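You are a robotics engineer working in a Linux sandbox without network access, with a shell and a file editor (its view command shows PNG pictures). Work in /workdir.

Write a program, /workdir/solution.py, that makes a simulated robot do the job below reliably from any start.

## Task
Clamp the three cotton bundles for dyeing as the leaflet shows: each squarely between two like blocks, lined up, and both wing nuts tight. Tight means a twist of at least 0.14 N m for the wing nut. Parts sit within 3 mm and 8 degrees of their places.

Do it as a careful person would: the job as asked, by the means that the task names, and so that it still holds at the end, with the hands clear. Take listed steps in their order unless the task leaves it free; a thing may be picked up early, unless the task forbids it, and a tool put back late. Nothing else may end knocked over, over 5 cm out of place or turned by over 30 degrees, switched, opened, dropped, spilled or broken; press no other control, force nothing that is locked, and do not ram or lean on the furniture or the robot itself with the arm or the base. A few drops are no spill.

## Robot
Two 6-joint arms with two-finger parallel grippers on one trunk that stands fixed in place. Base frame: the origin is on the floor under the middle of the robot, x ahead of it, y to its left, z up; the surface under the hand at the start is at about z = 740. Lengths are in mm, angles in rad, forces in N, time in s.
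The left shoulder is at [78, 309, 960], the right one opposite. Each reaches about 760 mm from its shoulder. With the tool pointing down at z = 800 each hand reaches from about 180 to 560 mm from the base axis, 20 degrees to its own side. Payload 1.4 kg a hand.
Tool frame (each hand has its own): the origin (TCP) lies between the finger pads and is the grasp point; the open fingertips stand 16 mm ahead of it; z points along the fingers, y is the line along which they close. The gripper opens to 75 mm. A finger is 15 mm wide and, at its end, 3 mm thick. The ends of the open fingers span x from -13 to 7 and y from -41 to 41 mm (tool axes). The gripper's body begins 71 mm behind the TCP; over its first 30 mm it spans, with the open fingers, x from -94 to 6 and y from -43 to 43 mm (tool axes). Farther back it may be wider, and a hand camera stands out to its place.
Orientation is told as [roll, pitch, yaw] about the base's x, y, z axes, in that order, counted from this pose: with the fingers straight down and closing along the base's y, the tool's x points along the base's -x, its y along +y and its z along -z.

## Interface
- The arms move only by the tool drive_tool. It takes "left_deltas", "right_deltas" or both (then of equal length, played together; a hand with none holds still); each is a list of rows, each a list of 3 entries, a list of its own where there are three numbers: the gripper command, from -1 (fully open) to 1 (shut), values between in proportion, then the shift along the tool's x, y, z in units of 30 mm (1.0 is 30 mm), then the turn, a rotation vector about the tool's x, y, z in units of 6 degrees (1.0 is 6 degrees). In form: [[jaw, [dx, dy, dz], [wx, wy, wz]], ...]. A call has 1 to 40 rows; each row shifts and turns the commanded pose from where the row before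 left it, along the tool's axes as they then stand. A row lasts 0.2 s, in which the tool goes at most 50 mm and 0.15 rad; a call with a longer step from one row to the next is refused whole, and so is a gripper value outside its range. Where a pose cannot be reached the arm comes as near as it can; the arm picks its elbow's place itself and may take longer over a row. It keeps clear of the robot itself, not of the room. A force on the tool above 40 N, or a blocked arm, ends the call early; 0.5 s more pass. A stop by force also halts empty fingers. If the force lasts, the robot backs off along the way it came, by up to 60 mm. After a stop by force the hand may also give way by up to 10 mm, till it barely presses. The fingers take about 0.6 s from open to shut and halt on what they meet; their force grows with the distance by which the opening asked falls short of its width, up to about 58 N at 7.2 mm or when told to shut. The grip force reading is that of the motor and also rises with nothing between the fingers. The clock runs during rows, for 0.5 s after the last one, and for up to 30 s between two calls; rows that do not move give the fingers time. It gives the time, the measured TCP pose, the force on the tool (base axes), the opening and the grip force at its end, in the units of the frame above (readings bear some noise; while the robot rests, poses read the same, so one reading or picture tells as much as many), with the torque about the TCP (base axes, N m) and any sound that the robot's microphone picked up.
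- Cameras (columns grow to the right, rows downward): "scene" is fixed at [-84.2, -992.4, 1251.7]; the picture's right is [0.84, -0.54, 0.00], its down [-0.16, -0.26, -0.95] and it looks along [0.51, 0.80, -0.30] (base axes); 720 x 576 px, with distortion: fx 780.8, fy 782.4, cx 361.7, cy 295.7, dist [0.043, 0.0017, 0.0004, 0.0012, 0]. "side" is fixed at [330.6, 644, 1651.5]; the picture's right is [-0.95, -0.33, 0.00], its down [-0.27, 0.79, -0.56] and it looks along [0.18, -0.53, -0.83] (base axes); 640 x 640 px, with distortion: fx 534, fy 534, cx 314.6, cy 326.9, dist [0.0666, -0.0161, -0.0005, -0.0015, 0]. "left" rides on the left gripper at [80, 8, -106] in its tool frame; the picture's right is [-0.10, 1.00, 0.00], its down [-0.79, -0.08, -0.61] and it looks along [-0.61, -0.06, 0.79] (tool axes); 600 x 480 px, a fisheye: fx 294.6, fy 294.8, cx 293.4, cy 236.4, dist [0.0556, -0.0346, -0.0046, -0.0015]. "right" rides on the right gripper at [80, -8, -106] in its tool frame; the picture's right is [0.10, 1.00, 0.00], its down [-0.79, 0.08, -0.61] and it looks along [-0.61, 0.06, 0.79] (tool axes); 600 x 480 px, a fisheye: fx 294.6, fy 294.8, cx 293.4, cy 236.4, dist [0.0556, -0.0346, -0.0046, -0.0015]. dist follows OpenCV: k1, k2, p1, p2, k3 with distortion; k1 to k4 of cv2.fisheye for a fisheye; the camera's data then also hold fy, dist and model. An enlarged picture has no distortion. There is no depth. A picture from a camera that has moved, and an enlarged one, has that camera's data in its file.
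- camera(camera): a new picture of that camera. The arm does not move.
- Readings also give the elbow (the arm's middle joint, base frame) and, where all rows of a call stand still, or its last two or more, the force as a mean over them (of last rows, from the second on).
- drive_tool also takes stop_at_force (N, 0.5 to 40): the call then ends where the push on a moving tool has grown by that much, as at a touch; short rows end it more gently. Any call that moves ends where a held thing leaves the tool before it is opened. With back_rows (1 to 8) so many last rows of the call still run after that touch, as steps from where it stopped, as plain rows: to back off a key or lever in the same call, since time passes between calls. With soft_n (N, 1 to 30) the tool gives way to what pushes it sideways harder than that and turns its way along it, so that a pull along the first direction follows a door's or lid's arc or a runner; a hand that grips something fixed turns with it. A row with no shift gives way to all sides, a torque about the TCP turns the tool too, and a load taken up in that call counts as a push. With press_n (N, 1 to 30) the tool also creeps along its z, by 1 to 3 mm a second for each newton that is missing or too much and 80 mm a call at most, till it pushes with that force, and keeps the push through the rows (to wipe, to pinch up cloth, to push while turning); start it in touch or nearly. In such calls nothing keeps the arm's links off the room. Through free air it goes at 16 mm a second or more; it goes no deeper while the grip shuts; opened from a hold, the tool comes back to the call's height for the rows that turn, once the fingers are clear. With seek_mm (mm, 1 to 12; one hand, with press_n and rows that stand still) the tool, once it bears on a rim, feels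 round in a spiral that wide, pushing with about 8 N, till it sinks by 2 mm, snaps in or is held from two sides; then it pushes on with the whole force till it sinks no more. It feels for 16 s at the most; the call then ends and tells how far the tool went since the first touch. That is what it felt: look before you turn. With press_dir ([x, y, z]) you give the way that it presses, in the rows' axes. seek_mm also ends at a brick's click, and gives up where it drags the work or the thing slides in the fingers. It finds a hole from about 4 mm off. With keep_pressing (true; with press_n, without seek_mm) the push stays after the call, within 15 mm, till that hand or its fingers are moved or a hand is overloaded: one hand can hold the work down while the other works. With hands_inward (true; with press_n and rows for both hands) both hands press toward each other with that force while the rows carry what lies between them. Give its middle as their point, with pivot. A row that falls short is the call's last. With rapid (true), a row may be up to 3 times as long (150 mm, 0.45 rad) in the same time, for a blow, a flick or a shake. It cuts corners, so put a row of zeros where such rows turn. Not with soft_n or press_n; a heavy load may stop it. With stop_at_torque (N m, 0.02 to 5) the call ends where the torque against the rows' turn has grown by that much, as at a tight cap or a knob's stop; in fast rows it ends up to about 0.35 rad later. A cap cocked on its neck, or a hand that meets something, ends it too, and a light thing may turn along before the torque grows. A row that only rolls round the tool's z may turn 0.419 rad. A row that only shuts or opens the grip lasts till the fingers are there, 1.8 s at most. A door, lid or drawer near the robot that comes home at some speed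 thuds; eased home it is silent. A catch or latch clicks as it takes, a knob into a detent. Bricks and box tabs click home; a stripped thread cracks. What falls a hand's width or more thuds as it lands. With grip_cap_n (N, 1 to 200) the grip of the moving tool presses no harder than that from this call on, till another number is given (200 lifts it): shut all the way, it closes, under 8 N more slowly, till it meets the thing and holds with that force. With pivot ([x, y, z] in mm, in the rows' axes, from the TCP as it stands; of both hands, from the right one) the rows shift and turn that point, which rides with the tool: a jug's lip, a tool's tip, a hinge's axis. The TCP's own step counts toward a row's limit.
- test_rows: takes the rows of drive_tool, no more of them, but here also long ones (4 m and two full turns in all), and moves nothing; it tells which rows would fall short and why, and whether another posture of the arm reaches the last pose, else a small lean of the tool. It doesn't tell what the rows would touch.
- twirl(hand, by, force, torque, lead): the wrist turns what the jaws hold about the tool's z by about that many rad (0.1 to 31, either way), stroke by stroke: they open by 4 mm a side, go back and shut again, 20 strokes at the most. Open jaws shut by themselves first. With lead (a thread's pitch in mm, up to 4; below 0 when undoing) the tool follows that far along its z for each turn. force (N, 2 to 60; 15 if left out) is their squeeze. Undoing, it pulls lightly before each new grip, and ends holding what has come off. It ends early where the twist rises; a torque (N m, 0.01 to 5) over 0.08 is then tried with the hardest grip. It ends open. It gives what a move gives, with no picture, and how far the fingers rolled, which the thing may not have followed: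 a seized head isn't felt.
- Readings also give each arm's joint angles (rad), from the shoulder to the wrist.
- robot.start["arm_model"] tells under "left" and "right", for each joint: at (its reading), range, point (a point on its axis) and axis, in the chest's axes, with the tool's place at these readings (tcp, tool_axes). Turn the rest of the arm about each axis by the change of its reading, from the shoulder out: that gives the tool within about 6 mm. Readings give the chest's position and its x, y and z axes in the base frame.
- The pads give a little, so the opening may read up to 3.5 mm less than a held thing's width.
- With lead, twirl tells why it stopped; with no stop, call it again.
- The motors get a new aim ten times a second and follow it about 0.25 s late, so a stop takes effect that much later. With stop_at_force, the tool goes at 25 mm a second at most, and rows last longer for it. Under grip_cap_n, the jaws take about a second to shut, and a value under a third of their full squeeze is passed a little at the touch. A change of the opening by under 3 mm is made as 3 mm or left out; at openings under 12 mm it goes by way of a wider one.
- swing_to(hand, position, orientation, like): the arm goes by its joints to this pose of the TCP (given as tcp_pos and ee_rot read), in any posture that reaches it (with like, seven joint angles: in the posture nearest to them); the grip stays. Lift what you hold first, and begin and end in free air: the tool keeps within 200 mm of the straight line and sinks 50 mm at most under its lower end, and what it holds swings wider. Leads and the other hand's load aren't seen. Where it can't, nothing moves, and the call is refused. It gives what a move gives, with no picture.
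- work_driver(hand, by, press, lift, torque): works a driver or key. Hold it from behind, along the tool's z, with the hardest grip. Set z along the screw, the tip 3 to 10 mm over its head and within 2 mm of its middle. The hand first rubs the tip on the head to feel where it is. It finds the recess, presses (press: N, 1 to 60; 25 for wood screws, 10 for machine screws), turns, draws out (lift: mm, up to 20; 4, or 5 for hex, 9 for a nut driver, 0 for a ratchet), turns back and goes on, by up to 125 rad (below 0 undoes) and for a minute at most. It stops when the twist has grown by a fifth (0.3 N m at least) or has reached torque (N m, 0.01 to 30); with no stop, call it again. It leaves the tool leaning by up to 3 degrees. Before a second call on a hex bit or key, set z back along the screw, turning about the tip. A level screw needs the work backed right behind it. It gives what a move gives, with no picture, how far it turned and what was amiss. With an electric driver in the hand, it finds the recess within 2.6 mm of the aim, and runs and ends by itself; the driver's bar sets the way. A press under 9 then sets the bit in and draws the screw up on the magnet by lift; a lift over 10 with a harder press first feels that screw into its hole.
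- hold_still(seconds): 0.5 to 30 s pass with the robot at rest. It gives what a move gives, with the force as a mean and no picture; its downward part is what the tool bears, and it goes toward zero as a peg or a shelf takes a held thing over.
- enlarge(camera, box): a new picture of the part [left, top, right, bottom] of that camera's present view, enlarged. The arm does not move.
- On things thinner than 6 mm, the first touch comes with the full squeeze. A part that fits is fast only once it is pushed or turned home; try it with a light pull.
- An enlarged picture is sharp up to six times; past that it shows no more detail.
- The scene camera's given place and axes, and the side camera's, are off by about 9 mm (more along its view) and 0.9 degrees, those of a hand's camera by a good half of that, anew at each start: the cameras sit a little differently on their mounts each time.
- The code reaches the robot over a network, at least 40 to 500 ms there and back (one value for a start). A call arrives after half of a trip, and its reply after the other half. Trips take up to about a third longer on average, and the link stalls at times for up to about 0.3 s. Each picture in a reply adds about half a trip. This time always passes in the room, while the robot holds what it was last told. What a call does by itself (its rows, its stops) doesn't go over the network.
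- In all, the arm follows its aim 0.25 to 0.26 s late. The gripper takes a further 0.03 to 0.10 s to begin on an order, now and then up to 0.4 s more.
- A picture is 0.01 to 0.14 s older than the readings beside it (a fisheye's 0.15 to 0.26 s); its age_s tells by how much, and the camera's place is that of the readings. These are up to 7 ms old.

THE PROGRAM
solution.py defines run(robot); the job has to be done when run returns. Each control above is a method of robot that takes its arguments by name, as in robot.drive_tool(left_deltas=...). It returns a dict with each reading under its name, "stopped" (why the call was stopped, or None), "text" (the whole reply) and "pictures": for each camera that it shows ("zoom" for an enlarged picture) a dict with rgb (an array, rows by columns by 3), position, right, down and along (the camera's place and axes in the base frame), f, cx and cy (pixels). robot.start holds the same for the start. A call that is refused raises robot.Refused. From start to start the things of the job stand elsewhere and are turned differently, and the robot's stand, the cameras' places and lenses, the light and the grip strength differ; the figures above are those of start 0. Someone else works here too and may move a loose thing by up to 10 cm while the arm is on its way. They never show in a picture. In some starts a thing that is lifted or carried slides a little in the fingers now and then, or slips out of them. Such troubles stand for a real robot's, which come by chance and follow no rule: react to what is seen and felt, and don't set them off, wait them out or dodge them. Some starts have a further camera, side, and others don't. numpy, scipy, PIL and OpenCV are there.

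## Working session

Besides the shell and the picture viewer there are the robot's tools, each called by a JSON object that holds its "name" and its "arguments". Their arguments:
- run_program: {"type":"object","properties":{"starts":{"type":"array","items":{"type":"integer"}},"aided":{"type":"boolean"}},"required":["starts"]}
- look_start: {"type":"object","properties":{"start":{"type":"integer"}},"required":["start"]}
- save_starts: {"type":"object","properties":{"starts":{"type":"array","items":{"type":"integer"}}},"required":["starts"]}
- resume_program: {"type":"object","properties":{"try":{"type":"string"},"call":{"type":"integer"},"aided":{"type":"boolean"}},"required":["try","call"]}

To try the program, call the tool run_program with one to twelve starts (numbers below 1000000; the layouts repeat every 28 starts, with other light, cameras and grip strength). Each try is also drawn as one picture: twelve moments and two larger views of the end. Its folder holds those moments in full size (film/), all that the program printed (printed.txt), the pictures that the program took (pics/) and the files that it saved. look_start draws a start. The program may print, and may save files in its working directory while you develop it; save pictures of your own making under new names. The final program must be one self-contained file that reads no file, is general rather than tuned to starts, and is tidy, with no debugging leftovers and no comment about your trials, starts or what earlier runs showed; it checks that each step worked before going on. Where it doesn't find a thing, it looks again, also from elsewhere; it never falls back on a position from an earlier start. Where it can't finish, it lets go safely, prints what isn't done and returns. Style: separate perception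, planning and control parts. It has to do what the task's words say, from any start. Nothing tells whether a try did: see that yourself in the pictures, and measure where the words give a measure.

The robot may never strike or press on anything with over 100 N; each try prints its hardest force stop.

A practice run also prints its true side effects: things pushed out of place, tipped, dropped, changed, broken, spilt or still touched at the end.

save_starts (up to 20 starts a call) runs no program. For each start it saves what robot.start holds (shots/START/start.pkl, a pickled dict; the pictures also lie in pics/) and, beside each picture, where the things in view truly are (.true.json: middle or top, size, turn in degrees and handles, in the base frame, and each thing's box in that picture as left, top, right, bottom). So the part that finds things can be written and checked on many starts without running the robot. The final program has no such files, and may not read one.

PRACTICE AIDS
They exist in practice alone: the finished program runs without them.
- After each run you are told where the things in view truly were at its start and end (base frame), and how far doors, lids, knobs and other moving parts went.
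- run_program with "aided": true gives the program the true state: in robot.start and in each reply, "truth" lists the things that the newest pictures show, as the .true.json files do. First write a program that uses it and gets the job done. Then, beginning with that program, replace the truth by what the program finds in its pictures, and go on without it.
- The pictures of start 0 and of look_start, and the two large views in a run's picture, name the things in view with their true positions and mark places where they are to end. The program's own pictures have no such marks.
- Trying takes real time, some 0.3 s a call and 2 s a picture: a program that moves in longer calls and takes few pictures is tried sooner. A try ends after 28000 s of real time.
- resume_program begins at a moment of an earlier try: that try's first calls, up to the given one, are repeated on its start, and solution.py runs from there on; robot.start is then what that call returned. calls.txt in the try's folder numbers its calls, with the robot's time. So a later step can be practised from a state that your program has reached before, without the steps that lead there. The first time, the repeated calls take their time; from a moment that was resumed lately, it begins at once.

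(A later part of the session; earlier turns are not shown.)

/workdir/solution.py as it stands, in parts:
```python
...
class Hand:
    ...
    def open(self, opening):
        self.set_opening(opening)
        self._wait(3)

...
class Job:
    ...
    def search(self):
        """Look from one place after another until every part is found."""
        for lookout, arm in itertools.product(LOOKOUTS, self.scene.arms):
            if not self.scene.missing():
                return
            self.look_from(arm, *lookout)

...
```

```bash
cd /workdir/dev; cat p5_plan.py
```

```text
# ======================================================================================
# Planning
# ======================================================================================

@dataclass
class Grip:
    """How a kind of part is held."""
    width: float
    force: float
    tip_height: float                    # of the fingertips over the part's underside
    yaw: float = 0.0                     # of the tool in the part's frame
    across: float = 0.0                  # from the part's origin to the middle between the jaws
    pitch: float = 14 * DEG              # the one that suits best
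    offsets: tuple = (0,)                # where along the part it may be held

    @property
    def opening(self):
        return min(WIDEST_OPENING, round(self.width + 22))

    @property
    def release(self):
        return round(self.width + 12)


GRIPS = {'round': Grip(38, 30, 7.0),
         'square': Grip(33.6, 30, 7.0),
         'triangle': Grip(37.5, 30, 7.0, across=6.25),
         'bundle': Grip(52, 15, 4.5),
         'bar': Grip(40, 55, 3.0, pitch=3 * DEG, offsets=(0, -30, 30)),
         'nut': Grip(36, 200, 6.0, yaw=math.pi / 2)}
STUD_GRIP = Grip(6, 55, 50)
PITCHES = np.array([14, 3, 24, -8, 33, 41, 46]) * DEG
FINE_PITCHES = PITCHES[:4]
PAD_MIDDLE, FINGERTIP = (-1.0, 0.0, 11.0), [(6.5, 0.0, 16.0), (-6.5, 0.0, 16.0)]
HOOK_GAP, HOOK_HEIGHT = 12, 2.5          # where the fingertips come down to hook an edge: behind it, over the table
SHUT_TIPS = [(x, y, 16.0) for x in (-6.5, 6.5) for y in (-2.5, 2.5)]
TABLE_GRID = np.array([(x, y, TABLE_Z) for x in range(240, 620, 20) for y in range(-640, 660, 20)])
LOOK_HEIGHT = 45.0
IMPOSSIBLE = 100.0
STROKE_END = 90 * DEG                    # of the hand, to either side of the arm's direction


def grasp_pose(grip, pitch, flip=0.0):
    """The tool's pose in the frame of a part that it grips."""
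    tool = tool_pose((0, 0, 0), 0.0, pitch)
    tool[:3, 3] = -apply(tool, PAD_MIDDLE)[0], 0, grip.tip_height - apply(tool, FINGERTIP)[:, 2].min()
    return shift(y=grip.across) @ turn(z=grip.yaw + flip) @ tool


def ways_to_hold(shape, pitches):
    """The grasps of a kind of part at these pitches, each with its cost."""
    grip = GRIPS[shape.name]
    return [(2.5 * abs(pitch - grip.pitch) + abs(offset) / 60, shift(offset) @ grasp_pose(grip, pitch, flip))
            for pitch in pitches for flip in ((0.0, math.pi) if grip.across else (0.0,)) for offset in grip.offsets]


def squared_in_jaws(held):
    """The pose in the tool's frame that a part takes when the jaws shut on its flat y faces."""
    across = np.array([0.0, math.copysign(1, held[1, 1]), 0.0])
    return pose(rotation(np.cross(held[:3, 1], across)) @ held[:3, :3], held[:3, 3] * (1, 0, 1))


def tool_yaw(tool):
    return math.atan2(-tool[0, 1], tool[1, 1])


def gap(shape, place, part, floor=0.0):
    """About the least distance, up to 40 mm, from a shape at a pose to what of a part rises above the floor."""
    bodies = [body for body in part.shape.bodies if part.position[2] + body.vertices[:, 2].max() > floor]
    points = apply(inverse(part.pose) @ place, shape.points)
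    points = points[(points[:, 2] < part.shape.height + 40) & (np.hypot(*points[:, :2].T) < part.shape.radius + 60)]
    if not len(points) or not bodies:
        return 40.0
    edges = apply(inverse(place) @ part.pose, np.vstack([body.points for body in bodies]))
    return float(min(*(body.distance(points).min() for body in bodies), shape.distance(edges).min(), 40.0))


@dataclass
class Move:
    """An arm that takes a part by a grasp, and the pose to which it is to bring the part."""
    cost: float
    arm: Arm
    grasp: np.ndarray
    goal: np.ndarray


def easiest(moves):
    return min((move for move in moves if move.cost < IMPOSSIBLE), key=lambda move: move.cost, default=None)


class Planner:
    """Chooses arms, grasps, places and paths from what the scene knows."""

    def __init__(self, scene):
        self.scene = scene
        self.failed_grasps = []          # poses of the tool; the next attempt comes from another side

    def clearance(self, shape, place, *ignored, floor=0.0):
        return min((gap(shape, place, part, floor) for part in self.scene.standing(*ignored)), default=40.0)

    # ---------------------------------------------------------------- paths

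    @staticmethod
    def within_reach(arm, tool):
        """The pose, drawn in or raised forward as far as the elbow and the wrist need it."""
        for _ in range(40):
            elbow, wrist = arm.joints_for(tool)[2:4]
            azimuth = arm.polar(tool[:3, 3])[0]
            if elbow < JOINT_RANGES[2, 0] - 0.03:
                tool = shift(*-4 * heading(azimuth)) @ tool
            elif wrist > JOINT_RANGES[3, 1]:
                tool = pose(rotation(1.5 * DEG * heading(azimuth - math.pi / 2)) @ tool[:3, :3], tool[:3, 3])
            else:
                break
        return tool

    def sweep(self, arm, start, end):
        """Poses from start to end, round the arm's root and the way that the wrist can turn."""
        def unfold(tool):
            azimuth, radius = arm.polar(tool[:3, 3])
            yaw = azimuth + wrap(tool_yaw(tool) - azimuth)
            return np.array([azimuth, radius, tool[2, 3], yaw]), turn(z=-yaw) @ pose(tool[:3, :3])

        (first, first_lean), (last, last_lean) = unfold(start), unfold(end)
        count = 1 + int(max(length(end[:3, 3] - start[:3, 3]) / 30, abs(last[3] - first[3]) / 0.25))
        poses = []
        for share in np.linspace(0, 1, count + 1):
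            azimuth, radius, z, yaw = first + (last - first) * share
            tool = level_pose(*arm.point(azimuth, radius, z), yaw) @ blend(first_lean, last_lean, share)
            poses.append(self.within_reach(arm, tool))
        return poses

    def route(self, arm, goal):
        """Up, across and down to the goal, no higher than is needed to pass well clear of things."""
        start = arm.pose
        bodies = [(gripper_shape(5 * math.ceil(arm.opening / 5)), np.eye(4))]
        bodies += [(part.shape, part.local.value) for part in self.scene.parts if part.holder is arm]
        for height in TABLE_Z + np.array([160] if self.scene.missing() else [40, 65, 90, 115, 135, 160]):
            path = self.sweep(arm, *(shift(z=max(0, height - tool[2, 3])) @ tool for tool in (start, goal)))
            if all(self.clearance(shape, tool @ local) > 14 for tool in path for shape, local in bodies) \
                    and not any(map(arm.meets_body, path)):
                break
        return path

    @staticmethod
    def facing(arm, position, target):
        """The tool's pose at a position from which its camera has the target in the free part of its picture."""
        yaw, pitch = math.atan2(*(target - position)[1::-1]), 0.0
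        for _ in range(3):
            sight = target - apply(tool_pose(position, yaw, pitch), arm.lens[:3, 3])
            pitch = math.atan2(length(sight[:2]), -sight[2]) - 17 * DEG
        return tool_pose(position, yaw, pitch)

    def watch_poses(self, watcher, worker, tool):
        """Two poses from which the watcher together best sees the bar's ends past the worker at this pose."""
        base = self.scene.base.pose
        middle = apply(base, (0, 0, 60))
        ends = apply(base, [(x, 0, z) for x in STUDS for z in (BOARD_TOP + 10, STUD_TOP + 15)])
        busy, gripper, back = worker.skeleton(tool), gripper_shape(40), inverse(tool)

        def keeps_off(watching):
            return nearest(np.vstack([watcher.skeleton(watching), watching[:3, 3]]), np.vstack([busy, ends])) > 150

        poses, gains = [], []
        for offset, radius, z in itertools.product(range(-60, 31, 10), range(240, 600, 50), range(900, 1110, 40)):
            position = watcher.point(watcher.polar(middle)[0] - offset * DEG * watcher.side, radius, z)
            watching = self.facing(watcher, position, middle)
            if not 230 < position[0] < 560 or watcher.slack(watching) < 0.05 or watcher.meets_body(watching) \
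                    or not keeps_off(watching):
                continue
            eye = apply(watching, watcher.lens[:3, 3])
            free = ~gripper.hides(apply(back, eye), apply(back, ends), 12.0)
            free &= [nearest(np.linspace(eye, end, 20), busy[:15]) > 60 for end in ends]
            sights = ends[1::2] - eye
            worth = (0.1 + 0.9 * free.reshape(2, 2).all(1)) * (400 / np.linalg.norm(sights, axis=1)) ** 2
            worth *= ramp(unit(eye - middle)[2], 0.2, 0.45)
            poses.append(watching)
            gains.append([w * (np.eye(3) - np.outer(s, s)) for w, s in zip(worth, unit(sights))])
        gains = np.reshape(gains, (-1, 2, 3, 3))
        doubts = np.trace(np.linalg.inv(gains[:, None] + gains + 0.05 * np.eye(3)), axis1=3, axis2=4).sum(2)
        for pair in np.transpose(np.unravel_index(np.argsort(doubts, axis=None), doubts.shape)):
            if all(map(keeps_off, self.sweep(watcher, *(poses[k] for k in pair)))):
                return [poses[k] for k in pair]
        return []

    # ---------------------------------------------------------------- grasps

    def strain(self, arm, tool, opening, *ignored):
        """How awkward it is to work at this pose of the tool; at least IMPOSSIBLE where it cannot be done."""
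        slack = min(arm.slack(tool), arm.slack(shift(z=30) @ tool) + 0.02)
        gripper = gripper_shape(opening)
        heights = apply(tool, gripper.corners)[:, 2]
        too_low = heights < TABLE_Z + np.where(gripper.corners[:, 2] < -20, 7, 0.5)
        if slack < 0 or too_low.any() or arm.meets_body(tool):
            return IMPOSSIBLE * (2 + abs(slack))
        clearance = self.clearance(gripper, tool, *ignored, floor=heights.min() - 1.0)
        if clearance < 2.5:
            return IMPOSSIBLE + 2.5 - clearance
        failures = sum(length(twist_between(tool, failed) * (1, 1, 1, 50, 50, 50)) < 30
                       for failed in self.failed_grasps)
        return 4 * max(0.0, 0.2 - slack) + max(0.0, 1 - clearance / 12) + 0.15 * abs(arm.joints(tool)[5]) + failures

    def best_turn(self, arm, part, place, grasp, opening=None):
        """The least strain of holding the part at a place by this grasp, and the place turned to suit."""
        opening = opening or GRIPS[part.shape.name].release
        turned = [place @ like for like in part.shape.likenesses()]
        return min(((self.strain(arm, each @ grasp, opening, part), each) for each in turned),
                   key=lambda option: option[0])

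    def pickups(self, part, pitches):
        """For each arm and way to hold the part: its cost, the arm and the grasp."""
        for arm, (cost, grasp) in itertools.product(self.scene.arms, ways_to_hold(part.shape, pitches)):
            if arm.polar(part.position)[1] < 720:
                strain, turned = self.best_turn(arm, part, part.pose, grasp, GRIPS[part.shape.name].opening)
                if strain < IMPOSSIBLE:
                    yield strain + cost, arm, inverse(part.pose) @ turned @ grasp

    def goal_strain(self, arm, part, goal, grasp):
        """The strain of holding the part at its goal; a nut also has to be turned there.

        The arm that is farther from the base is only used where it has reach to spare for lining the part up.
        """
        if part.shape is NUT:
            return self.stroke_strain(arm, part, goal, grasp)
        strain, turned = self.best_turn(arm, part, goal, grasp)
        stretched = strain < IMPOSSIBLE and arm.joints_for(shift(z=30) @ turned @ grasp)[2] < EASY_ELBOW
        return IMPOSSIBLE if stretched and arm is not self.builder(self.scene.base.pose) else strain

    def direct(self, part, goal):
        """The easiest way to take the part to the goal in one go, or None."""
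        return easiest(Move(cost + self.goal_strain(arm, part, goal, grasp), arm, grasp, goal)
                       for cost, arm, grasp in self.pickups(part, FINE_PITCHES))

    @staticmethod
    def stroke_room(arm, tool):
        """How far the hand may still turn clockwise."""
        return wrap(tool_yaw(tool) - arm.polar(tool[:3, 3])[0]) + STROKE_END

    def stroke_start(self, arm, place, grasp):
        """The tool's pose at which it grips a nut for the longest stroke."""
        tools = [place @ like @ grasp for like in NUT.likenesses()]
        return min(tools, key=lambda tool: abs(self.stroke_room(arm, tool) - STROKE_END - 15 * DEG))

    def helix(self, start, angle, step):
        """The poses by which a nut, kept square to the base, turns clockwise from a pose and shifts by a step."""
        base = self.scene.base.pose
        yaw = yaw_of(inverse(base) @ start)
        return [pose(base[:3, :3] @ rotation((0, 0, yaw - share * angle)), start[:3, 3] + share * step)
                for share in np.linspace(0, 1, 2 + int(abs(angle) / 0.12))[1:]]

    def stroke_strain(self, arm, nut, place, grasp):
        """The strain of turning a nut at this place through whole strokes."""
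        middle = arm.polar(place[:3, 3])[0] - tool_yaw(place @ grasp)
        return max(self.strain(arm, place @ turn(z=middle + angle) @ grasp, GRIPS['nut'].release, nut)
                   for angle in (-STROKE_END, 0, STROKE_END))

    def turning(self, nut):
        """The easiest arm and grasp by which to turn a nut that is on its stud, or None."""
        return easiest(Move(cost + self.stroke_strain(arm, nut, nut.pose, grasp), arm, grasp, nut.pose)
                       for arm in self.scene.arms for cost, grasp in ways_to_hold(NUT, FINE_PITCHES))

    # ---------------------------------------------------------------- bringing parts within reach

    def room(self, part, points, yaw, kept_free=()):
        """At each of the points, how far the part would keep from all else, and from the table's edge."""
        spine, girth = (np.linspace(-135, 135, 10), 24) if part.shape is BAR else ([0.0], part.shape.radius)
        discs = points[:, None] + np.outer(spine, heading(yaw)) + (0, 0, 5)
        others = [(other.shape, other.pose) for other in self.scene.standing(part)] + list(kept_free)
        rooms = [shape.solids[0].distance(apply(inverse(place), discs)).min(1) for shape, place in others]
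        inside = [min(map(self.scene.room_on_table, row[[0, -1]])) for row in discs]
        return np.min(rooms, axis=0) - girth, np.array(inside) - girth

    def spots(self, part, points, yaw, kept_free=()):
        """Those of the points at which the part may stand, each with the room that it has there."""
        rooms, inside = self.room(part, points, yaw, kept_free)
        return [(point, room) for point, room in zip(points, np.minimum(rooms, inside - 10)) if room > 10]

    def useful_grasps(self, arm, part, goal=None):
        """The grasps by which the arm could take the part on to its goal, if it has one."""
        grasps = [grasp for _, grasp in ways_to_hold(part.shape, FINE_PITCHES[:3])]
        return [grasp for grasp in grasps
                if goal is not None and self.goal_strain(arm, part, goal, grasp) < IMPOSSIBLE] or grasps

    def taking_strain(self, arm, part, place, grasps):
        """How awkward it would be for the arm to take the part from this place by one of the grasps."""
        return min(self.best_turn(arm, part, place, grasp, GRIPS[part.shape.name].opening)[0] for grasp in grasps)

    def first_pickups(self, part):
        """The pickups that will do for a part which is only to be set down elsewhere."""
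        return self.pickups(part, FINE_PITCHES if part.shape is BAR else PITCHES)

    def relay(self, part, receiver, final_goal, kept_free):
        """A move that sets the part down on the table where the receiving arm gets at it well, or None."""
        grasps = self.useful_grasps(receiver, part, final_goal)
        elsewhere = TABLE_GRID[np.linalg.norm(TABLE_GRID - part.position, axis=1) > 30]
        pickups = sorted(self.first_pickups(part), key=lambda pickup: pickup[0])
        yaws = np.arange(0, 180, 15) * DEG if part.shape is BAR else [0.0]
        options = [(max(0, abs(receiver.polar(point)[1] - 370) - 80) / 25 + max(0, arm.polar(point)[1] - 480) / 50
                    + max(0, 50 - room) / 15 + length(point - part.position) / 400, arm, point, yaw)
                   for yaw in yaws if pickups for point, room in self.spots(part, elsewhere, yaw, kept_free)
                   for arm in {pickup[1] for pickup in pickups}
                   if receiver.polar(point)[1] < 600 and arm.polar(point)[1] < (600 if part.shape is BAR else 720)]
        moves = []
        for awkwardness, arm, point, yaw in sorted(options, key=lambda option: option[0])[:400]:
            if moves and awkwardness > easiest(moves).cost - 1:
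                break
            if part.shape is not BAR:
                yaw = np.mean([each.polar(point)[0] for each in (arm, receiver)]) - GRIPS[part.shape.name].yaw
            goal = level_pose(*point, yaw)
            awkwardness += self.taking_strain(receiver, part, goal, grasps)
            own = [pickup for pickup in pickups if pickup[1] is arm][:7]
            moves += [Move(cost + awkwardness + self.best_turn(arm, part, goal, grasp)[0], arm, grasp, goal)
                      for cost, _, grasp in own if awkwardness < IMPOSSIBLE]
            moves = [move for move in moves if move.cost < IMPOSSIBLE]
        return easiest(moves)

    @staticmethod
    def press_pose(arm, point, roll):
        """The pose, as upright as the arm's reach allows, at which the shut fingertips bear on a point."""
        for pitch in np.arange(0, 56, 3) * DEG:
            tool = tool_pose((0, 0, 0), arm.polar(point)[0], pitch) @ turn(z=roll)
            tips = apply(tool, SHUT_TIPS)
            tool[:3, 3] = point - (*tips[:, :2].mean(0), tips[:, 2].min())
            if arm.slack(tool) > (0.25 if pitch < 40 * DEG else 0.12):
                break
        return tool

    @staticmethod
    def purchases(part, way):
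        """Where the fingertips may bear, from the part's foot, to draw it that way; each with its risk of slipping."""
        top = np.array([0, 0, HUB_TOP if part.shape is NUT else part.shape.height])
        across = abs(way @ part.pose[:3, 1])
        if part.shape is BAR and across > math.cos(32 * DEG):
            yield 6 * (1 - across), (0, 0, HOOK_HEIGHT) - way * (GRIPS['bar'].width / 2 + HOOK_GAP) / across
        yield 4 if part.shape is BAR else 0, top

    def drag(self, part, receiver):
        """How to draw in a part that cannot be carried: the arm and the poses of its shut fingers, or None."""
        yaw = yaw_of(part.pose)
        takers = [receiver] if any(self.first_pickups(part)) else self.scene.arms
        steps = np.array([(x, y, 0) for x in range(-200, 1, 10) for y in range(-300, 301, 20)])
        points = flat_on_table(part.pose)[:3, 3] + steps
        options = [(length(point - part.position) / 100 + max(0, 35 - room) / 8 + max(0, arm.polar(point)[1] - 490) / 15
                    + 3 * (arm is not receiver), arm, point)
                   for point, room in self.spots(part, points, yaw)
                   for arm in takers if arm.polar(point)[1] < 560]
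        best, grasps = (IMPOSSIBLE, None), self.useful_grasps(receiver, part)
        for awkwardness, taker, point in sorted(options, key=lambda option: option[0])[:200]:
            if awkwardness > best[0] - 0.5:
                break
            track = np.linspace(part.position, point, 2 + int(length(point - part.position) / 25))
            rooms = self.room(part, track, yaw)[0]
            blocked = rooms[1:].min() < min(8, rooms[0])
            if blocked or self.taking_strain(taker, part, level_pose(*point, yaw), grasps) >= IMPOSSIBLE:
                continue
            purchases = self.purchases(part, unit(point - part.position))
            for (risk, purchase), arm, roll in itertools.product(purchases, self.scene.arms, (-90 * DEG, 90 * DEG)):
                if arm.polar(part.position)[1] < 750 and awkwardness + risk < best[0]:
                    tools = [self.press_pose(arm, each + purchase, roll) for each in track]
                    strain = risk + max(self.strain(arm, tool, 0, part) for tool in tools)
                    strain += 8 * max(0, tilt_of(tools[0]) - 35 * DEG)
                    best = min(best, (awkwardness + strain, (arm, tools)), key=lambda option: option[0])
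        return best[1]

    # ---------------------------------------------------------------- the base

    @staticmethod
    def stretch(arm, *base_poses):
        """For each pose of the base, by how much it lies outside the ring in which the arm turns a nut at ease."""
        grasp = grasp_pose(GRIPS['nut'], PITCHES[0])
        for reach in range(475, 410, -5):
            hub = arm.point(0.0, reach, TABLE_Z + BAR_TOP + 30)
            if min(arm.slack(level_pose(*hub, yaw) @ grasp) for yaw in (0.0, math.pi)) > 0.09:
                break
        radii = np.array([[arm.polar(apply(place, (x, 0, 0)))[1] for x in (*STUDS, 0)] for place in base_poses])
        return np.maximum(radii.max(1) - reach, 260 - radii.min(1))

    def builder(self, base_pose):
        """The arm that best reaches the base at this pose."""
        return min(self.scene.arms, key=lambda arm: self.stretch(arm, base_pose)[0])

    def base_move(self):
        """Where to slide the base so that one arm reaches both studs: the path, and the parts in its way."""
        base, best = self.scene.base, (math.inf, None, [])
        steps = range(-200, 201, 20)
        goals = [level_pose(*base.position + (x, y, 0), yaw_of(base.pose) + yaw * DEG)
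                 for x in steps for y in steps for yaw in (0, -12, 12, -25, 25, -40, 40, -55, 55)]
        options = []
        for goal, stretch in zip(goals, np.min([self.stretch(arm, *goals) for arm in self.scene.arms], axis=0)):
            if stretch < -8:
                ends = apply(goal, [(x, 0, 0) for x in STUDS]) - apply(base.pose, [(x, 0, 0) for x in STUDS])
                twist = abs(wrap(yaw_of(goal) - yaw_of(base.pose)))
                options.append((np.linalg.norm(ends, axis=1).mean() + 100 * twist + 2 * max(0, stretch + 25), goal))
        for cost, goal in sorted(options, key=lambda option: option[0]):
            if cost > best[0]:
                break
            if min(self.scene.room_on_table(corner) for corner in apply(goal, BASE.solids[0].vertices)) < 15:
                continue
            path = [blend(base.pose, goal, share) for share in np.linspace(0, 1, 6)[1:]]
            gaps = {part: [BASE.solids[0].distance(apply(inverse(place) @ part.pose, part.shape.points)).min()
                           for place in path] for part in self.scene.on_table() if part is not base}
            in_way = [part for part in gaps if min(gaps[part]) < 10 or gaps[part][-1] < 22]
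            cost += sum(1000 if part.shape is BAR else 90 for part in in_way)
            best = min(best, (cost, path, in_way), key=lambda option: option[0])
        return best[1:]

    def stud_grasp(self, path):
        """The easiest arm and grasp by which to slide the base along the path, or None."""
        base, moves = self.scene.base, []
        for arm, x, pitch, yaw in itertools.product(self.scene.arms, STUDS, PITCHES[:5], np.arange(0, 360, 20) * DEG):
            grasp = shift(x) @ turn(z=yaw) @ grasp_pose(STUD_GRIP, pitch)
            cost = sum(self.strain(arm, place @ grasp, 40, base) for place in (base.pose, path[-1]))
            travel = length((path[-1] @ grasp - base.pose @ grasp)[:3, 3])
            moves.append(Move(cost + abs(pitch) - travel / 30, arm, grasp, path[-1]))
        return easiest(moves)
```

```bash
cd /workdir; python - <<'E'
import ast,re,collections
s=open('solution.py').read(); t=ast.parse(s)
defs=set()
for n in ast.walk(t):
    if isinstance(n,(ast.FunctionDef,ast.ClassDef)): defs.add(n.name)
for n in t.body:
    if isinstance(n,ast.Assign):
        for x in ast.walk(n):
            if isinstance(x,ast.Name) and isinstance(x.ctx,ast.Store): defs.add(x.id)
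    if isinstance(n,(ast.Import,ast.ImportFrom)):
        for a in n.names: defs.add(a.asname or a.name)
w=collections.Counter(re.findall(r'\w+',s))
print('unused:',[d for d in defs if w[d]<2 and not d.startswith('__')])
print([ (i+1,l.strip()) for i,l in enumerate(s.split('\n')) if re.search(r'\b(truth|open\(|pickle|print\(|log\()',l) and 'hand.open' not in l and 'def open' not in l])
E
cp solution.py solution_089.py; cat dev/verify.py
```

```text
unused: []
[(521, 'for reach in [*np.geomspace(reach, 2.5, 2 + int(2.5 * math.log(reach / 2.5))), 2.0]:'), (2439, "print('Not done: ' + '; '.join(undone) + '.')"), (2441, "print('The three bundles are clamped and both wing nuts are tight.')")]
"""verify.py FILE : lines 'start | base x y yaw | r x y z yaw ; s ... ; t ... ; b ... ; B(bar) ... ; n ...'"""
import sys, numpy as np
D=np.pi/180
for l in open(sys.argv[1]):
    if not l.strip(): continue
    st,base,rest=l.split('|'); bx,by,byaw=map(float,base.split())
    P=[(p.split()[0],*map(float,p.split()[1:])) for p in rest.split(';')]
    def rel(k,x,y,yaw,a):
        if k=='t': x,y=x-6.25*np.cos((yaw+90)*D),y-6.25*np.sin((yaw+90)*D)
        c,s=np.cos(a*D),np.sin(a*D); return np.array([c*(x-bx)+s*(y-by),-s*(x-bx)+c*(y-by)])
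    r=[p for p in P if p[0]=='r'][0]
    a=byaw if rel('r',r[1],r[2],0,byaw)[0]<0 else byaw+180
    # the rounded base yaw is refined by the two nuts, which stand on its studs
    N=sorted([rel('n',p[1],p[2],0,a) for p in P if p[0]=='n'],key=lambda v:v[0]); d=N[1]-N[0]
    a+=np.clip(np.arctan2(d[1],d[0])/D,-.5,.5)
    out=[];worst=0;wy=0
    for k,x,y,z,yaw in P:
        v=rel(k,x,y,yaw,a)
        goal={'r':(-76,0),'s':(0,0),'t':(76,-4),'B':(0,0),'b':(76*round(v[0]/76),0),'n':(130*np.sign(v[0]),0)}[k]
        sym={'r':0,'s':90,'t':120,'B':180,'b':90,'n':0}[k]
        e=np.hypot(*(v-goal)); dy=abs((yaw-a+sym/2)%sym-sym/2) if sym else 0
        zok=z in {'r':(760,796),'s':(760,796),'t':(760,796),'b':(778,),'B':(810,),'n':(826,)}[k]
        worst=max(worst,e);wy=max(wy,dy); out.append('%s%s%.1f%s'%(k,'^' if z==796 else '',e,'' if zok else ' Z!'))
    print(st.strip(),len(P),'parts worst %.1f mm %.1f deg'%(worst,wy),' '.join(out))
```

{"name": "run_program", "arguments": {"starts": [325,326,327,328,329,330,331,332,333,334,335,336]}}

```text
start 325: the program ran to its end; ended at 841 s after 448 calls; force stops 0; side effects: none; picture: runs/089_start325/film.png
truly, at the start (base frame, mm): dye clamp base middle [477.0, 258.0, 784.0], turned 129.0 degrees; round resist block middle [378.0, 462.0, 748.0], turned -80.0 degrees; round resist block middle [590.0, 552.0, 748.0], turned -119.0 degrees; folded cotton bundle middle [574.0, 12.0, 750.0], turned 7.0 degrees; square resist block middle [491.0, 569.0, 748.0], turned -90.0 degrees; square resist block middle [625.0, 613.0, 748.0], turned 81.0 degrees; folded cotton bundle middle [606.0, -117.0, 750.0], turned -83.0 degrees; triangle resist block middle [387.0, 660.0, 748.0], turned -54.0 degrees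; triangle resist block middle [508.0, 457.0, 748.0], turned -74.0 degrees; folded cotton bundle middle [504.0, -215.0, 750.0], turned -67.0 degrees; clamp bar middle [664.0, 343.0, 746.0], turned -94.0 degrees; wing nut middle [400.0, 61.0, 750.0], turned -155.0 degrees; wing nut middle [343.0, -76.0, 750.0], turned -69.0 degrees
truly, at the end (base frame, mm): dye clamp base middle [425.0, 255.0, 784.0], turned 116.0 degrees; round resist block middle [360.0, 171.0, 748.0], turned 139.0 degrees; round resist block middle [590.0, 552.0, 748.0], turned -119.0 degrees; folded cotton bundle middle [574.0, 12.0, 750.0], turned 7.0 degrees; square resist block middle [424.0, 255.0, 760.0], turned -64.0 degrees; square resist block middle [625.0, 613.0, 748.0], turned 81.0 degrees; folded cotton bundle middle [606.0, -117.0, 750.0], turned -83.0 degrees; triangle resist block middle [387.0, 660.0, 748.0], turned -54.0 degrees; triangle resist block middle [370.0, 469.0, 748.0], turned -90.0 degrees; folded cotton bundle middle [457.0, 187.0, 766.0], turned -64.0 degrees; clamp bar middle [664.0, 343.0, 746.0], turned -94.0 degrees; wing nut middle [400.0, 61.0, 750.0], turned -155.0 degrees; wing nut middle [343.0, -76.0, 750.0], turned -69.0 degrees; centre medallion middle [455.0, -615.0, 744.0], turned -90.0 degrees; red fabric petal middle [401.0, -715.0, 746.0], turned -88.0 degrees; blue fabric petal middle [506.0, -716.0, 746.0], turned -79.0 degrees
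Not done: a step did not work out; the bundle on the round block is not in place; the bundle on the square block is not in place; the bundle on the triangle block is not in place; the upper round block is not in place; the upper square block is not in place; the upper triangle block is not in place; the bar is not in place; the wing nut by the round blocks is not in place; the wing nut by the triangle blocks is not in place; the wing nut by the round blocks is not tight; the wing nut by the triangle blocks is not tight.

start 326: the program ran to its end; ended at 1878 s after 864 calls; force stops 0; side effects: none; picture: runs/089_start326/film.png
truly, at the start (base frame, mm): dye clamp base middle [512.0, 139.0, 784.0], turned -71.0 degrees; round resist block middle [419.0, 327.0, 748.0], turned -88.0 degrees; round resist block middle [493.0, 372.0, 748.0], turned -147.0 degrees; folded cotton bundle middle [577.0, -90.0, 750.0], turned -164.0 degrees; square resist block middle [418.0, 420.0, 748.0], turned -54.0 degrees; square resist block middle [525.0, 453.0, 748.0], turned -18.0 degrees; folded cotton bundle middle [572.0, -182.0, 750.0], turned 84.0 degrees; triangle resist block middle [473.0, 573.0, 748.0], turned -51.0 degrees; triangle resist block middle [563.0, 373.0, 748.0], turned -76.0 degrees; folded cotton bundle middle [508.0, -279.0, 750.0], turned -99.0 degrees; clamp bar middle [638.0, 291.0, 746.0], turned 87.0 degrees; wing nut middle [484.0, -88.0, 750.0], turned -130.0 degrees; wing nut middle [432.0, -200.0, 750.0], turned -77.0 degrees
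truly, at the end (base frame, mm): dye clamp base middle [432.0, 138.0, 784.0], turned -106.0 degrees; round resist block middle [452.0, 211.0, 796.0], turned -58.0 degrees; round resist block middle [453.0, 211.0, 760.0], turned -86.0 degrees; folded cotton bundle middle [412.0, 64.0, 778.0], turned -106.0 degrees; square resist block middle [432.0, 137.0, 760.0], turned 164.0 degrees; square resist block middle [431.0, 138.0, 796.0], turned -15.0 degrees; folded cotton bundle middle [432.0, 138.0, 778.0], turned 165.0 degrees; triangle resist block middle [413.0, 64.0, 760.0], turned -106.0 degrees; triangle resist block middle [413.0, 64.0, 796.0], turned -106.0 degrees; folded cotton bundle middle [453.0, 211.0, 778.0], turned -16.0 degrees; clamp bar middle [432.0, 138.0, 810.0], turned -106.0 degrees; wing nut middle [396.0, 13.0, 826.0], turned -39.0 degrees; wing nut middle [468.0, 263.0, 826.0], turned -30.0 degrees; centre medallion middle [505.0, -715.0, 744.0], turned -90.0 degrees
The three bundles are clamped and both wing nuts are tight.

start 327: the program ran to its end; ended at 1686 s after 822 calls; force stops 0; side effects: none; picture: runs/089_start327/film.png
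truly, at the start (base frame, mm): dye clamp base middle [456.0, 139.0, 784.0], turned 54.0 degrees; round resist block middle [375.0, 326.0, 748.0], turned -115.0 degrees; round resist block middle [537.0, 459.0, 748.0], turned -126.0 degrees; folded cotton bundle middle [539.0, -82.0, 750.0], turned -112.0 degrees; square resist block middle [348.0, 395.0, 748.0], turned -99.0 degrees; square resist block middle [582.0, 529.0, 748.0], turned -134.0 degrees; folded cotton bundle middle [546.0, -184.0, 750.0], turned -70.0 degrees; triangle resist block middle [339.0, 492.0, 748.0], turned -72.0 degrees; triangle resist block middle [526.0, 370.0, 748.0], turned -94.0 degrees; folded cotton bundle middle [508.0, -317.0, 750.0], turned -85.0 degrees; clamp bar middle [639.0, -1.0, 746.0], turned 98.0 degrees; wing nut middle [374.0, -138.0, 750.0], turned -110.0 degrees; wing nut middle [454.0, -123.0, 750.0], turned 173.0 degrees
truly, at the end (base frame, mm): dye clamp base middle [455.0, 137.0, 784.0], turned 50.0 degrees; round resist block middle [407.0, 78.0, 796.0], turned -158.0 degrees; round resist block middle [407.0, 78.0, 760.0], turned -133.0 degrees; folded cotton bundle middle [502.0, 195.0, 778.0], turned -40.0 degrees; square resist block middle [455.0, 137.0, 760.0], turned 140.0 degrees; square resist block middle [456.0, 135.0, 796.0], turned 139.0 degrees; folded cotton bundle middle [406.0, 78.0, 778.0], turned -40.0 degrees; triangle resist block middle [512.0, 194.0, 760.0], turned -70.0 degrees; triangle resist block middle [512.0, 195.0, 796.0], turned -70.0 degrees; folded cotton bundle middle [455.0, 136.0, 778.0], turned -130.0 degrees; clamp bar middle [456.0, 137.0, 810.0], turned 50.0 degrees; wing nut middle [372.0, 37.0, 826.0],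 turned 42.0 degrees; wing nut middle [538.0, 237.0, 826.0], turned 104.0 degrees; centre medallion middle [405.0, -715.0, 744.0], turned -90.0 degrees; red fabric petal middle [351.0, -815.0, 746.0], turned -88.0 degrees
The three bundles are clamped and both wing nuts are tight.

start 328: the program ran to its end; ended at 1500 s after 813 calls; force stops 0; side effects: none; picture: runs/089_start328/film.png
truly, at the start (base frame, mm): dye clamp base middle [416.0, 49.0, 784.0], turned -60.0 degrees; round resist block middle [355.0, 260.0, 748.0], turned -62.0 degrees; round resist block middle [559.0, 358.0, 748.0], turned -84.0 degrees; folded cotton bundle middle [441.0, -152.0, 750.0], turned -115.0 degrees; square resist block middle [425.0, 399.0, 748.0], turned -54.0 degrees; square resist block middle [579.0, 472.0, 748.0], turned -87.0 degrees; folded cotton bundle middle [525.0, -172.0, 750.0], turned -66.0 degrees; triangle resist block middle [335.0, 482.0, 748.0], turned -21.0 degrees; triangle resist block middle [558.0, 256.0, 748.0], turned -71.0 degrees; folded cotton bundle middle [515.0, -341.0, 750.0], turned -101.0 degrees; clamp bar middle [611.0, 56.0, 746.0], turned -76.0 degrees; wing nut middle [348.0, -160.0, 750.0], turned -108.0 degrees; wing nut middle [371.0, -295.0, 750.0], turned -61.0 degrees
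truly, at the end (base frame, mm): dye clamp base middle [329.0, 52.0, 784.0], turned -90.0 degrees; round resist block middle [329.0, 127.0, 796.0], turned -133.0 degrees; round resist block middle [329.0, 128.0, 760.0], turned -90.0 degrees; folded cotton bundle middle [330.0, -24.0, 778.0], turned -90.0 degrees; square resist block middle [329.0, 51.0, 796.0], turned -90.0 degrees; square resist block middle [329.0, 52.0, 760.0], turned -90.0 degrees; folded cotton bundle middle [329.0, 51.0, 778.0], turned 0.0 degrees; triangle resist block middle [331.0, -23.0, 796.0], turned -90.0 degrees; triangle resist block middle [322.0, -30.0, 760.0], turned 150.0 degrees; folded cotton bundle middle [330.0, 128.0, 778.0], turned 0.0 degrees; clamp bar middle [330.0, 52.0, 810.0], turned -90.0 degrees; wing nut middle [330.0, -78.0, 826.0], turned 40.0 degrees; wing nut middle [329.0, 182.0, 826.0], turned -108.0 degrees; centre medallion middle [405.0, -765.0, 744.0], turned -90.0 degrees
The three bundles are clamped and both wing nuts are tight.

start 329: the program ran to its end; ended at 1378 s after 732 calls; force stops 0; side effects: none; picture: runs/089_start329/film.png
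truly, at the start (base frame, mm): dye clamp base middle [363.0, 205.0, 784.0], turned -81.0 degrees; round resist block middle [304.0, 409.0, 748.0], turned 117.0 degrees; round resist block middle [406.0, 547.0, 748.0], turned -23.0 degrees; folded cotton bundle middle [386.0, 5.0, 750.0], turned -101.0 degrees; square resist block middle [272.0, 519.0, 748.0], turned 111.0 degrees; square resist block middle [514.0, 560.0, 748.0], turned -133.0 degrees; folded cotton bundle middle [418.0, -101.0, 750.0], turned -79.0 degrees; triangle resist block middle [456.0, 649.0, 748.0], turned -36.0 degrees; triangle resist block middle [421.0, 445.0, 748.0], turned -55.0 degrees; folded cotton bundle middle [533.0, -161.0, 750.0], turned -105.0 degrees; clamp bar middle [524.0, 73.0, 746.0], turned 90.0 degrees; wing nut middle [277.0, -48.0, 750.0], turned -101.0 degrees; wing nut middle [341.0, -73.0, 750.0], turned -63.0 degrees
truly, at the end (base frame, mm): dye clamp base middle [360.0, 204.0, 784.0], turned -86.0 degrees; round resist block middle [354.0, 280.0, 760.0], turned 41.0 degrees; round resist block middle [354.0, 280.0, 796.0], turned -92.0 degrees; folded cotton bundle middle [354.0, 281.0, 778.0], turned -86.0 degrees; square resist block middle [360.0, 204.0, 796.0], turned 94.0 degrees; square resist block middle [359.0, 204.0, 760.0], turned -175.0 degrees; folded cotton bundle middle [360.0, 205.0, 778.0], turned 5.0 degrees; triangle resist block middle [359.0, 122.0, 760.0], turned 154.0 degrees; triangle resist block middle [367.0, 129.0, 796.0], turned -86.0 degrees; folded cotton bundle middle [366.0, 127.0, 778.0], turned 4.0 degrees; clamp bar middle [360.0, 204.0, 810.0], turned 94.0 degrees; wing nut middle [370.0, 75.0, 826.0], turned -40.0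 degrees; wing nut middle [349.0, 334.0, 826.0], turned -99.0 degrees; centre medallion middle [355.0, -615.0, 744.0], turned -90.0 degrees; red fabric petal middle [301.0, -715.0, 746.0], turned -88.0 degrees; blue fabric petal middle [406.0, -716.0, 746.0], turned -79.0 degrees
The three bundles are clamped and both wing nuts are tight.

start 330: the program ran to its end; ended at 1442 s after 709 calls; force stops 0; side effects: none; picture: runs/089_start330/film.png
truly, at the start (base frame, mm): dye clamp base middle [455.0, 234.0, 784.0], turned 74.0 degrees; round resist block middle [399.0, 457.0, 748.0], turned -64.0 degrees; round resist block middle [600.0, 429.0, 748.0], turned -141.0 degrees; folded cotton bundle middle [474.0, 21.0, 750.0], turned 109.0 degrees; square resist block middle [497.0, 547.0, 748.0], turned -57.0 degrees; square resist block middle [369.0, 526.0, 748.0], turned 43.0 degrees; folded cotton bundle middle [579.0, -90.0, 750.0], turned -53.0 degrees; triangle resist block middle [454.0, 676.0, 748.0], turned -39.0 degrees; triangle resist block middle [533.0, 449.0, 748.0], turned -92.0 degrees; folded cotton bundle middle [377.0, -200.0, 750.0], turned -50.0 degrees; clamp bar middle [602.0, 192.0, 746.0], turned -100.0 degrees; wing nut middle [371.0, 2.0, 750.0], turned -99.0 degrees; wing nut middle [366.0, -92.0, 750.0], turned -97.0 degrees
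truly, at the end (base frame, mm): dye clamp base middle [460.0, 233.0, 784.0], turned 70.0 degrees; round resist block middle [435.0, 162.0, 760.0], turned -36.0 degrees; round resist block middle [435.0, 161.0, 796.0], turned -167.0 degrees; folded cotton bundle middle [435.0, 162.0, 778.0], turned -20.0 degrees; square resist block middle [460.0, 233.0, 760.0], turned -111.0 degrees; square resist block middle [459.0, 233.0, 796.0], turned -20.0 degrees; folded cotton bundle middle [485.0, 305.0, 778.0], turned 70.0 degrees; triangle resist block middle [493.0, 308.0, 796.0], turned -49.0 degrees; triangle resist block middle [495.0, 307.0, 760.0], turned -50.0 degrees; folded cotton bundle middle [461.0, 234.0, 778.0], turned -20.0 degrees; clamp bar middle [461.0, 234.0, 810.0], turned -110.0 degrees; wing nut middle [416.0, 111.0, 826.0], turned -24.0 degrees; wing nut middle [504.0, 356.0, 826.0], turned -13.0 degrees; centre medallion middle [405.0, -615.0, 744.0], turned -90.0 degrees; red fabric petal middle [351.0, -715.0, 746.0], turned -88.0 degrees; blue fabric petal middle [456.0, -716.0, 746.0], turned -79.0 degrees
The three bundles are clamped and both wing nuts are tight.

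start 331: the program ran to its end; ended at 1438 s after 674 calls; force stops 0; side effects: none; picture: runs/089_start331/film.png
truly, at the start (base frame, mm): dye clamp base middle [480.0, 111.0, 784.0], turned 179.0 degrees; round resist block middle [304.0, 324.0, 748.0], turned -33.0 degrees; round resist block middle [566.0, 400.0, 748.0], turned -125.0 degrees; folded cotton bundle middle [583.0, -3.0, 750.0], turned -129.0 degrees; square resist block middle [411.0, 363.0, 748.0], turned -106.0 degrees; square resist block middle [486.0, 553.0, 748.0], turned 14.0 degrees; folded cotton bundle middle [478.0, -151.0, 750.0], turned -74.0 degrees; triangle resist block middle [486.0, 640.0, 748.0], turned -178.0 degrees; triangle resist block middle [477.0, 328.0, 748.0], turned -80.0 degrees; folded cotton bundle middle [501.0, -225.0, 750.0], turned -88.0 degrees; clamp bar middle [474.0, 227.0, 746.0], turned 6.0 degrees; wing nut middle [484.0, -78.0, 750.0], turned 45.0 degrees; wing nut middle [307.0, -72.0, 750.0], turned -62.0 degrees
truly, at the end (base frame, mm): dye clamp base middle [408.0, 30.0, 784.0], turned -134.0 degrees; round resist block middle [460.0, 86.0, 760.0], turned 10.0 degrees; round resist block middle [459.0, 86.0, 796.0], turned -173.0 degrees; folded cotton bundle middle [356.0, -25.0, 778.0], turned -135.0 degrees; square resist block middle [407.0, 30.0, 796.0], turned -134.0 degrees; square resist block middle [407.0, 30.0, 760.0], turned -44.0 degrees; folded cotton bundle middle [407.0, 30.0, 778.0], turned -43.0 degrees; triangle resist block middle [347.0, -24.0, 796.0], turned 106.0 degrees; triangle resist block middle [354.0, -16.0, 760.0], turned -14.0 degrees; folded cotton bundle middle [460.0,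 86.0, 778.0], turned -133.0 degrees; clamp bar middle [408.0, 30.0, 810.0], turned 47.0 degrees; wing nut middle [318.0, -64.0, 826.0], turned -174.0 degrees; wing nut middle [497.0, 125.0, 826.0], turned -100.0 degrees; centre medallion middle [405.0, -665.0, 744.0], turned -90.0 degrees; red fabric petal middle [351.0, -765.0, 746.0], turned -88.0 degrees; blue fabric petal middle [456.0, -766.0, 746.0], turned -79.0 degrees
The three bundles are clamped and both wing nuts are tight.

start 332: the program ran to its end; ended at 1686 s after 832 calls; force stops 0; side effects: none; picture: runs/089_start332/film.png
truly, at the start (base frame, mm): dye clamp base middle [460.0, 92.0, 784.0], turned -14.0 degrees; round resist block middle [425.0, 319.0, 748.0], turned -108.0 degrees; round resist block middle [644.0, 371.0, 748.0], turned -138.0 degrees; folded cotton bundle middle [563.0, -86.0, 750.0], turned -122.0 degrees; square resist block middle [413.0, 397.0, 748.0], turned 52.0 degrees; square resist block middle [582.0, 453.0, 748.0], turned -98.0 degrees; folded cotton bundle middle [651.0, -180.0, 750.0], turned -71.0 degrees; triangle resist block middle [401.0, 470.0, 748.0], turned -59.0 degrees; triangle resist block middle [575.0, 360.0, 748.0], turned -116.0 degrees; folded cotton bundle middle [520.0, -260.0, 750.0], turned -125.0 degrees; clamp bar middle [673.0, 94.0, 746.0], turned -84.0 degrees; wing nut middle [493.0, -136.0, 750.0], turned -92.0 degrees; wing nut middle [376.0, -140.0, 750.0], turned -18.0 degrees
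truly, at the end (base frame, mm): dye clamp base middle [436.0, 229.0, 784.0], turned -71.0 degrees; round resist block middle [412.0, 301.0, 760.0], turned -167.0 degrees; round resist block middle [413.0, 300.0, 796.0], turned -90.0 degrees; folded cotton bundle middle [437.0, 228.0, 778.0], turned -161.0 degrees; square resist block middle [437.0, 229.0, 760.0], turned -161.0 degrees; square resist block middle [437.0, 229.0, 796.0], turned -72.0 degrees; folded cotton bundle middle [461.0, 157.0, 778.0], turned -161.0 degrees; triangle resist block middle [456.0, 150.0, 796.0], turned 168.0 degrees; triangle resist block middle [456.0, 149.0, 760.0], turned 169.0 degrees; folded cotton bundle middle [413.0, 302.0, 778.0], turned -161.0 degrees; clamp bar middle [437.0, 230.0, 810.0], turned -71.0 degrees; wing nut middle [478.0, 106.0, 826.0], turned -35.0 degrees; wing nut middle [395.0, 352.0, 826.0], turned 128.0 degrees; centre medallion middle [455.0, -715.0, 744.0], turned -90.0 degrees; red fabric petal middle [401.0, -815.0, 746.0], turned -88.0 degrees
The three bundles are clamped and both wing nuts are tight.

start 333: the program ran to its end; ended at 2450 s after 1019 calls; force stops 0; side effects: dc nut on the floor; dc nut on the floor; picture: runs/089_start333/film.png
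truly, at the start (base frame, mm): dye clamp base middle [517.0, 87.0, 784.0], turned -79.0 degrees; round resist block middle [412.0, 212.0, 748.0], turned -105.0 degrees; round resist block middle [446.0, 316.0, 748.0], turned -87.0 degrees; folded cotton bundle middle [614.0, -128.0, 750.0], turned -133.0 degrees; square resist block middle [502.0, 389.0, 748.0], turned -83.0 degrees; square resist block middle [683.0, 500.0, 748.0], turned -127.0 degrees; folded cotton bundle middle [569.0, -223.0, 750.0], turned -75.0 degrees; triangle resist block middle [506.0, 469.0, 748.0], turned -66.0 degrees; triangle resist block middle [536.0, 313.0, 748.0], turned -67.0 degrees; folded cotton bundle middle [677.0, -254.0, 750.0], turned -52.0 degrees; clamp bar middle [650.0, 165.0, 746.0], turned -90.0 degrees; wing nut middle [436.0, -149.0, 750.0], turned -103.0 degrees; wing nut middle [393.0, -262.0, 750.0], turned -52.0 degrees
truly, at the end (base frame, mm): dye clamp base middle [433.0, 144.0, 784.0], turned -94.0 degrees; round resist block middle [438.0, 220.0, 796.0], turned -126.0 degrees; round resist block middle [439.0, 220.0, 760.0], turned -168.0 degrees; folded cotton bundle middle [433.0, 144.0, 778.0], turned -94.0 degrees; square resist block middle [433.0, 143.0, 760.0], turned -94.0 degrees; square resist block middle [432.0, 143.0, 796.0], turned 176.0 degrees; folded cotton bundle middle [438.0, 221.0, 778.0], turned -5.0 degrees; triangle resist block middle [420.0, 64.0, 760.0], turned 146.0 degrees; triangle resist block middle [429.0, 68.0, 796.0], turned -94.0 degrees; folded cotton bundle middle [427.0, 69.0, 778.0], turned -94.0 degrees; clamp bar middle [433.0, 144.0, 810.0], turned -94.0 degrees; wing nut middle [464.0, 66.0, 6.0],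 turned -100.0 degrees; wing nut middle [345.0, -65.0, 10.0], turned -98.0 degrees; centre medallion middle [505.0, -765.0, 744.0], turned -90.0 degrees
Not done: no nut is found; the wing nut by the round blocks is not in place; the wing nut by the triangle blocks is not in place; the wing nut by the round blocks is not tight; the wing nut by the triangle blocks is not tight.

start 334: the program ran to its end; ended at 1465 s after 761 calls; force stops 0; side effects: none; picture: runs/089_start334/film.png
truly, at the start (base frame, mm): dye clamp base middle [433.0, 333.0, 784.0], turned -145.0 degrees; round resist block middle [350.0, 509.0, 748.0], turned -52.0 degrees; round resist block middle [431.0, 606.0, 748.0], turned -3.0 degrees; folded cotton bundle middle [502.0, 93.0, 750.0], turned -92.0 degrees; square resist block middle [330.0, 604.0, 748.0], turned -48.0 degrees; square resist block middle [515.0, 662.0, 748.0], turned -60.0 degrees; folded cotton bundle middle [589.0, -35.0, 750.0], turned -89.0 degrees; triangle resist block middle [430.0, 708.0, 748.0], turned -1.0 degrees; triangle resist block middle [420.0, 532.0, 748.0], turned -81.0 degrees; folded cotton bundle middle [367.0, -144.0, 750.0], turned 157.0 degrees; clamp bar middle [461.0, 165.0, 746.0], turned 3.0 degrees; wing nut middle [411.0, 54.0, 750.0], turned -156.0 degrees; wing nut middle [306.0, -26.0, 750.0], turned -43.0 degrees
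truly, at the end (base frame, mm): dye clamp base middle [397.0, 366.0, 784.0], turned -124.0 degrees; round resist block middle [439.0, 429.0, 760.0], turned -30.0 degrees; round resist block middle [439.0, 430.0, 796.0], turned -8.0 degrees; folded cotton bundle middle [440.0, 430.0, 778.0], turned -34.0 degrees; square resist block middle [397.0, 366.0, 760.0], turned -124.0 degrees; square resist block middle [398.0, 366.0, 796.0], turned -125.0 degrees; folded cotton bundle middle [355.0, 303.0, 778.0], turned -34.0 degrees; triangle resist block middle [353.0, 311.0, 796.0], turned -4.0 degrees; triangle resist block middle [352.0, 311.0, 760.0], turned -4.0 degrees; folded cotton bundle middle [396.0, 366.0, 778.0], turned 56.0 degrees; clamp bar middle [397.0, 366.0, 810.0], turned 56.0 degrees; wing nut middle [469.0, 474.0, 826.0], turned -47.0 degrees; wing nut middle [325.0, 258.0, 826.0], turned 70.0 degrees; centre medallion middle [405.0, -565.0, 744.0], turned -90.0 degrees; red fabric petal middle [351.0, -665.0, 746.0], turned -88.0 degrees; blue fabric petal middle [456.0, -666.0, 746.0], turned -79.0 degrees
The three bundles are clamped and both wing nuts are tight.

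start 335: the program ran to its end; ended at 1620 s after 865 calls; force stops 0; side effects: none; picture: runs/089_start335/film.png
truly, at the start (base frame, mm): dye clamp base middle [517.0, 119.0, 784.0], turned 80.0 degrees; round resist block middle [357.0, 270.0, 748.0], turned 110.0 degrees; round resist block middle [533.0, 382.0, 748.0], turned 160.0 degrees; folded cotton bundle middle [392.0, -19.0, 750.0], turned -106.0 degrees; square resist block middle [394.0, 379.0, 748.0], turned -71.0 degrees; square resist block middle [496.0, 519.0, 748.0], turned -134.0 degrees; folded cotton bundle middle [556.0, -98.0, 750.0], turned -160.0 degrees; triangle resist block middle [384.0, 503.0, 748.0], turned -36.0 degrees; triangle resist block middle [460.0, 361.0, 748.0], turned -86.0 degrees; folded cotton bundle middle [525.0, -279.0, 750.0], turned -86.0 degrees; clamp bar middle [638.0, -119.0, 746.0], turned -90.0 degrees; wing nut middle [465.0, -94.0, 750.0], turned -130.0 degrees; wing nut middle [330.0, -207.0, 750.0], turned -65.0 degrees
truly, at the end (base frame, mm): dye clamp base middle [470.0, 138.0, 784.0], turned 62.0 degrees; round resist block middle [436.0, 70.0, 760.0], turned 152.0 degrees; round resist block middle [436.0, 71.0, 796.0], turned 109.0 degrees; folded cotton bundle middle [437.0, 71.0, 778.0], turned -118.0 degrees; square resist block middle [471.0, 138.0, 760.0], turned -118.0 degrees; square resist block middle [471.0, 137.0, 796.0], turned 151.0 degrees; folded cotton bundle middle [505.0, 206.0, 778.0], turned -28.0 degrees; triangle resist block middle [514.0, 208.0, 796.0], turned -58.0 degrees; triangle resist block middle [515.0, 207.0, 760.0], turned -58.0 degrees; folded cotton bundle middle [471.0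, 138.0, 778.0], turned -118.0 degrees; clamp bar middle [472.0, 139.0, 810.0], turned -118.0 degrees; wing nut middle [531.0, 253.0, 826.0], turned -9.0 degrees; wing nut middle [410.0, 23.0, 826.0], turned 32.0 degrees; centre medallion middle [405.0, -765.0, 744.0], turned -90.0 degrees
The three bundles are clamped and both wing nuts are tight.

start 336: the program ran to its end; ended at 1606 s after 817 calls; force stops 0; side effects: none; picture: runs/089_start336/film.png
truly, at the start (base frame, mm): dye clamp base middle [471.0, 164.0, 784.0], turned 112.0 degrees; round resist block middle [446.0, 381.0, 748.0], turned -107.0 degrees; round resist block middle [591.0, 423.0, 748.0], turned -81.0 degrees; folded cotton bundle middle [555.0, -46.0, 750.0], turned -11.0 degrees; square resist block middle [373.0, 444.0, 748.0], turned -38.0 degrees; square resist block middle [584.0, 513.0, 748.0], turned -95.0 degrees; folded cotton bundle middle [499.0, -128.0, 750.0], turned -88.0 degrees; triangle resist block middle [433.0, 502.0, 748.0], turned -84.0 degrees; triangle resist block middle [624.0, 249.0, 748.0], turned -71.0 degrees; folded cotton bundle middle [565.0, -320.0, 750.0], turned -94.0 degrees; clamp bar middle [661.0, -140.0, 746.0], turned 95.0 degrees; wing nut middle [393.0, -43.0, 750.0], turned 12.0 degrees; wing nut middle [355.0, -219.0, 750.0], turned -27.0 degrees
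truly, at the end (base frame, mm): dye clamp base middle [416.0, 205.0, 784.0], turned 107.0 degrees; round resist block middle [439.0, 132.0, 760.0], turned 166.0 degrees; round resist block middle [439.0, 132.0, 796.0], turned -88.0 degrees; folded cotton bundle middle [394.0, 277.0, 778.0], turned -73.0 degrees; square resist block middle [416.0, 204.0, 760.0], turned -73.0 degrees; square resist block middle [416.0, 204.0, 796.0], turned -73.0 degrees; folded cotton bundle middle [439.0, 132.0, 778.0], turned -73.0 degrees; triangle resist block middle [404.0, 274.0, 760.0], turned -133.0 degrees; triangle resist block middle [399.0, 284.0, 796.0], turned -13.0 degrees; folded cotton bundle middle [417.0, 204.0, 778.0], turned 17.0 degrees; clamp bar middle [416.0, 205.0, 810.0], turned 107.0 degrees; wing nut middle [454.0, 80.0, 826.0], turned 138.0 degrees; wing nut middle [378.0, 329.0, 826.0], turned -97.0 degrees; centre medallion middle [455.0, -715.0, 744.0], turned -90.0 degrees; red fabric petal middle [401.0, -815.0, 746.0], turned -88.0 degrees
The three bundles are clamped and both wing nuts are tight.
```

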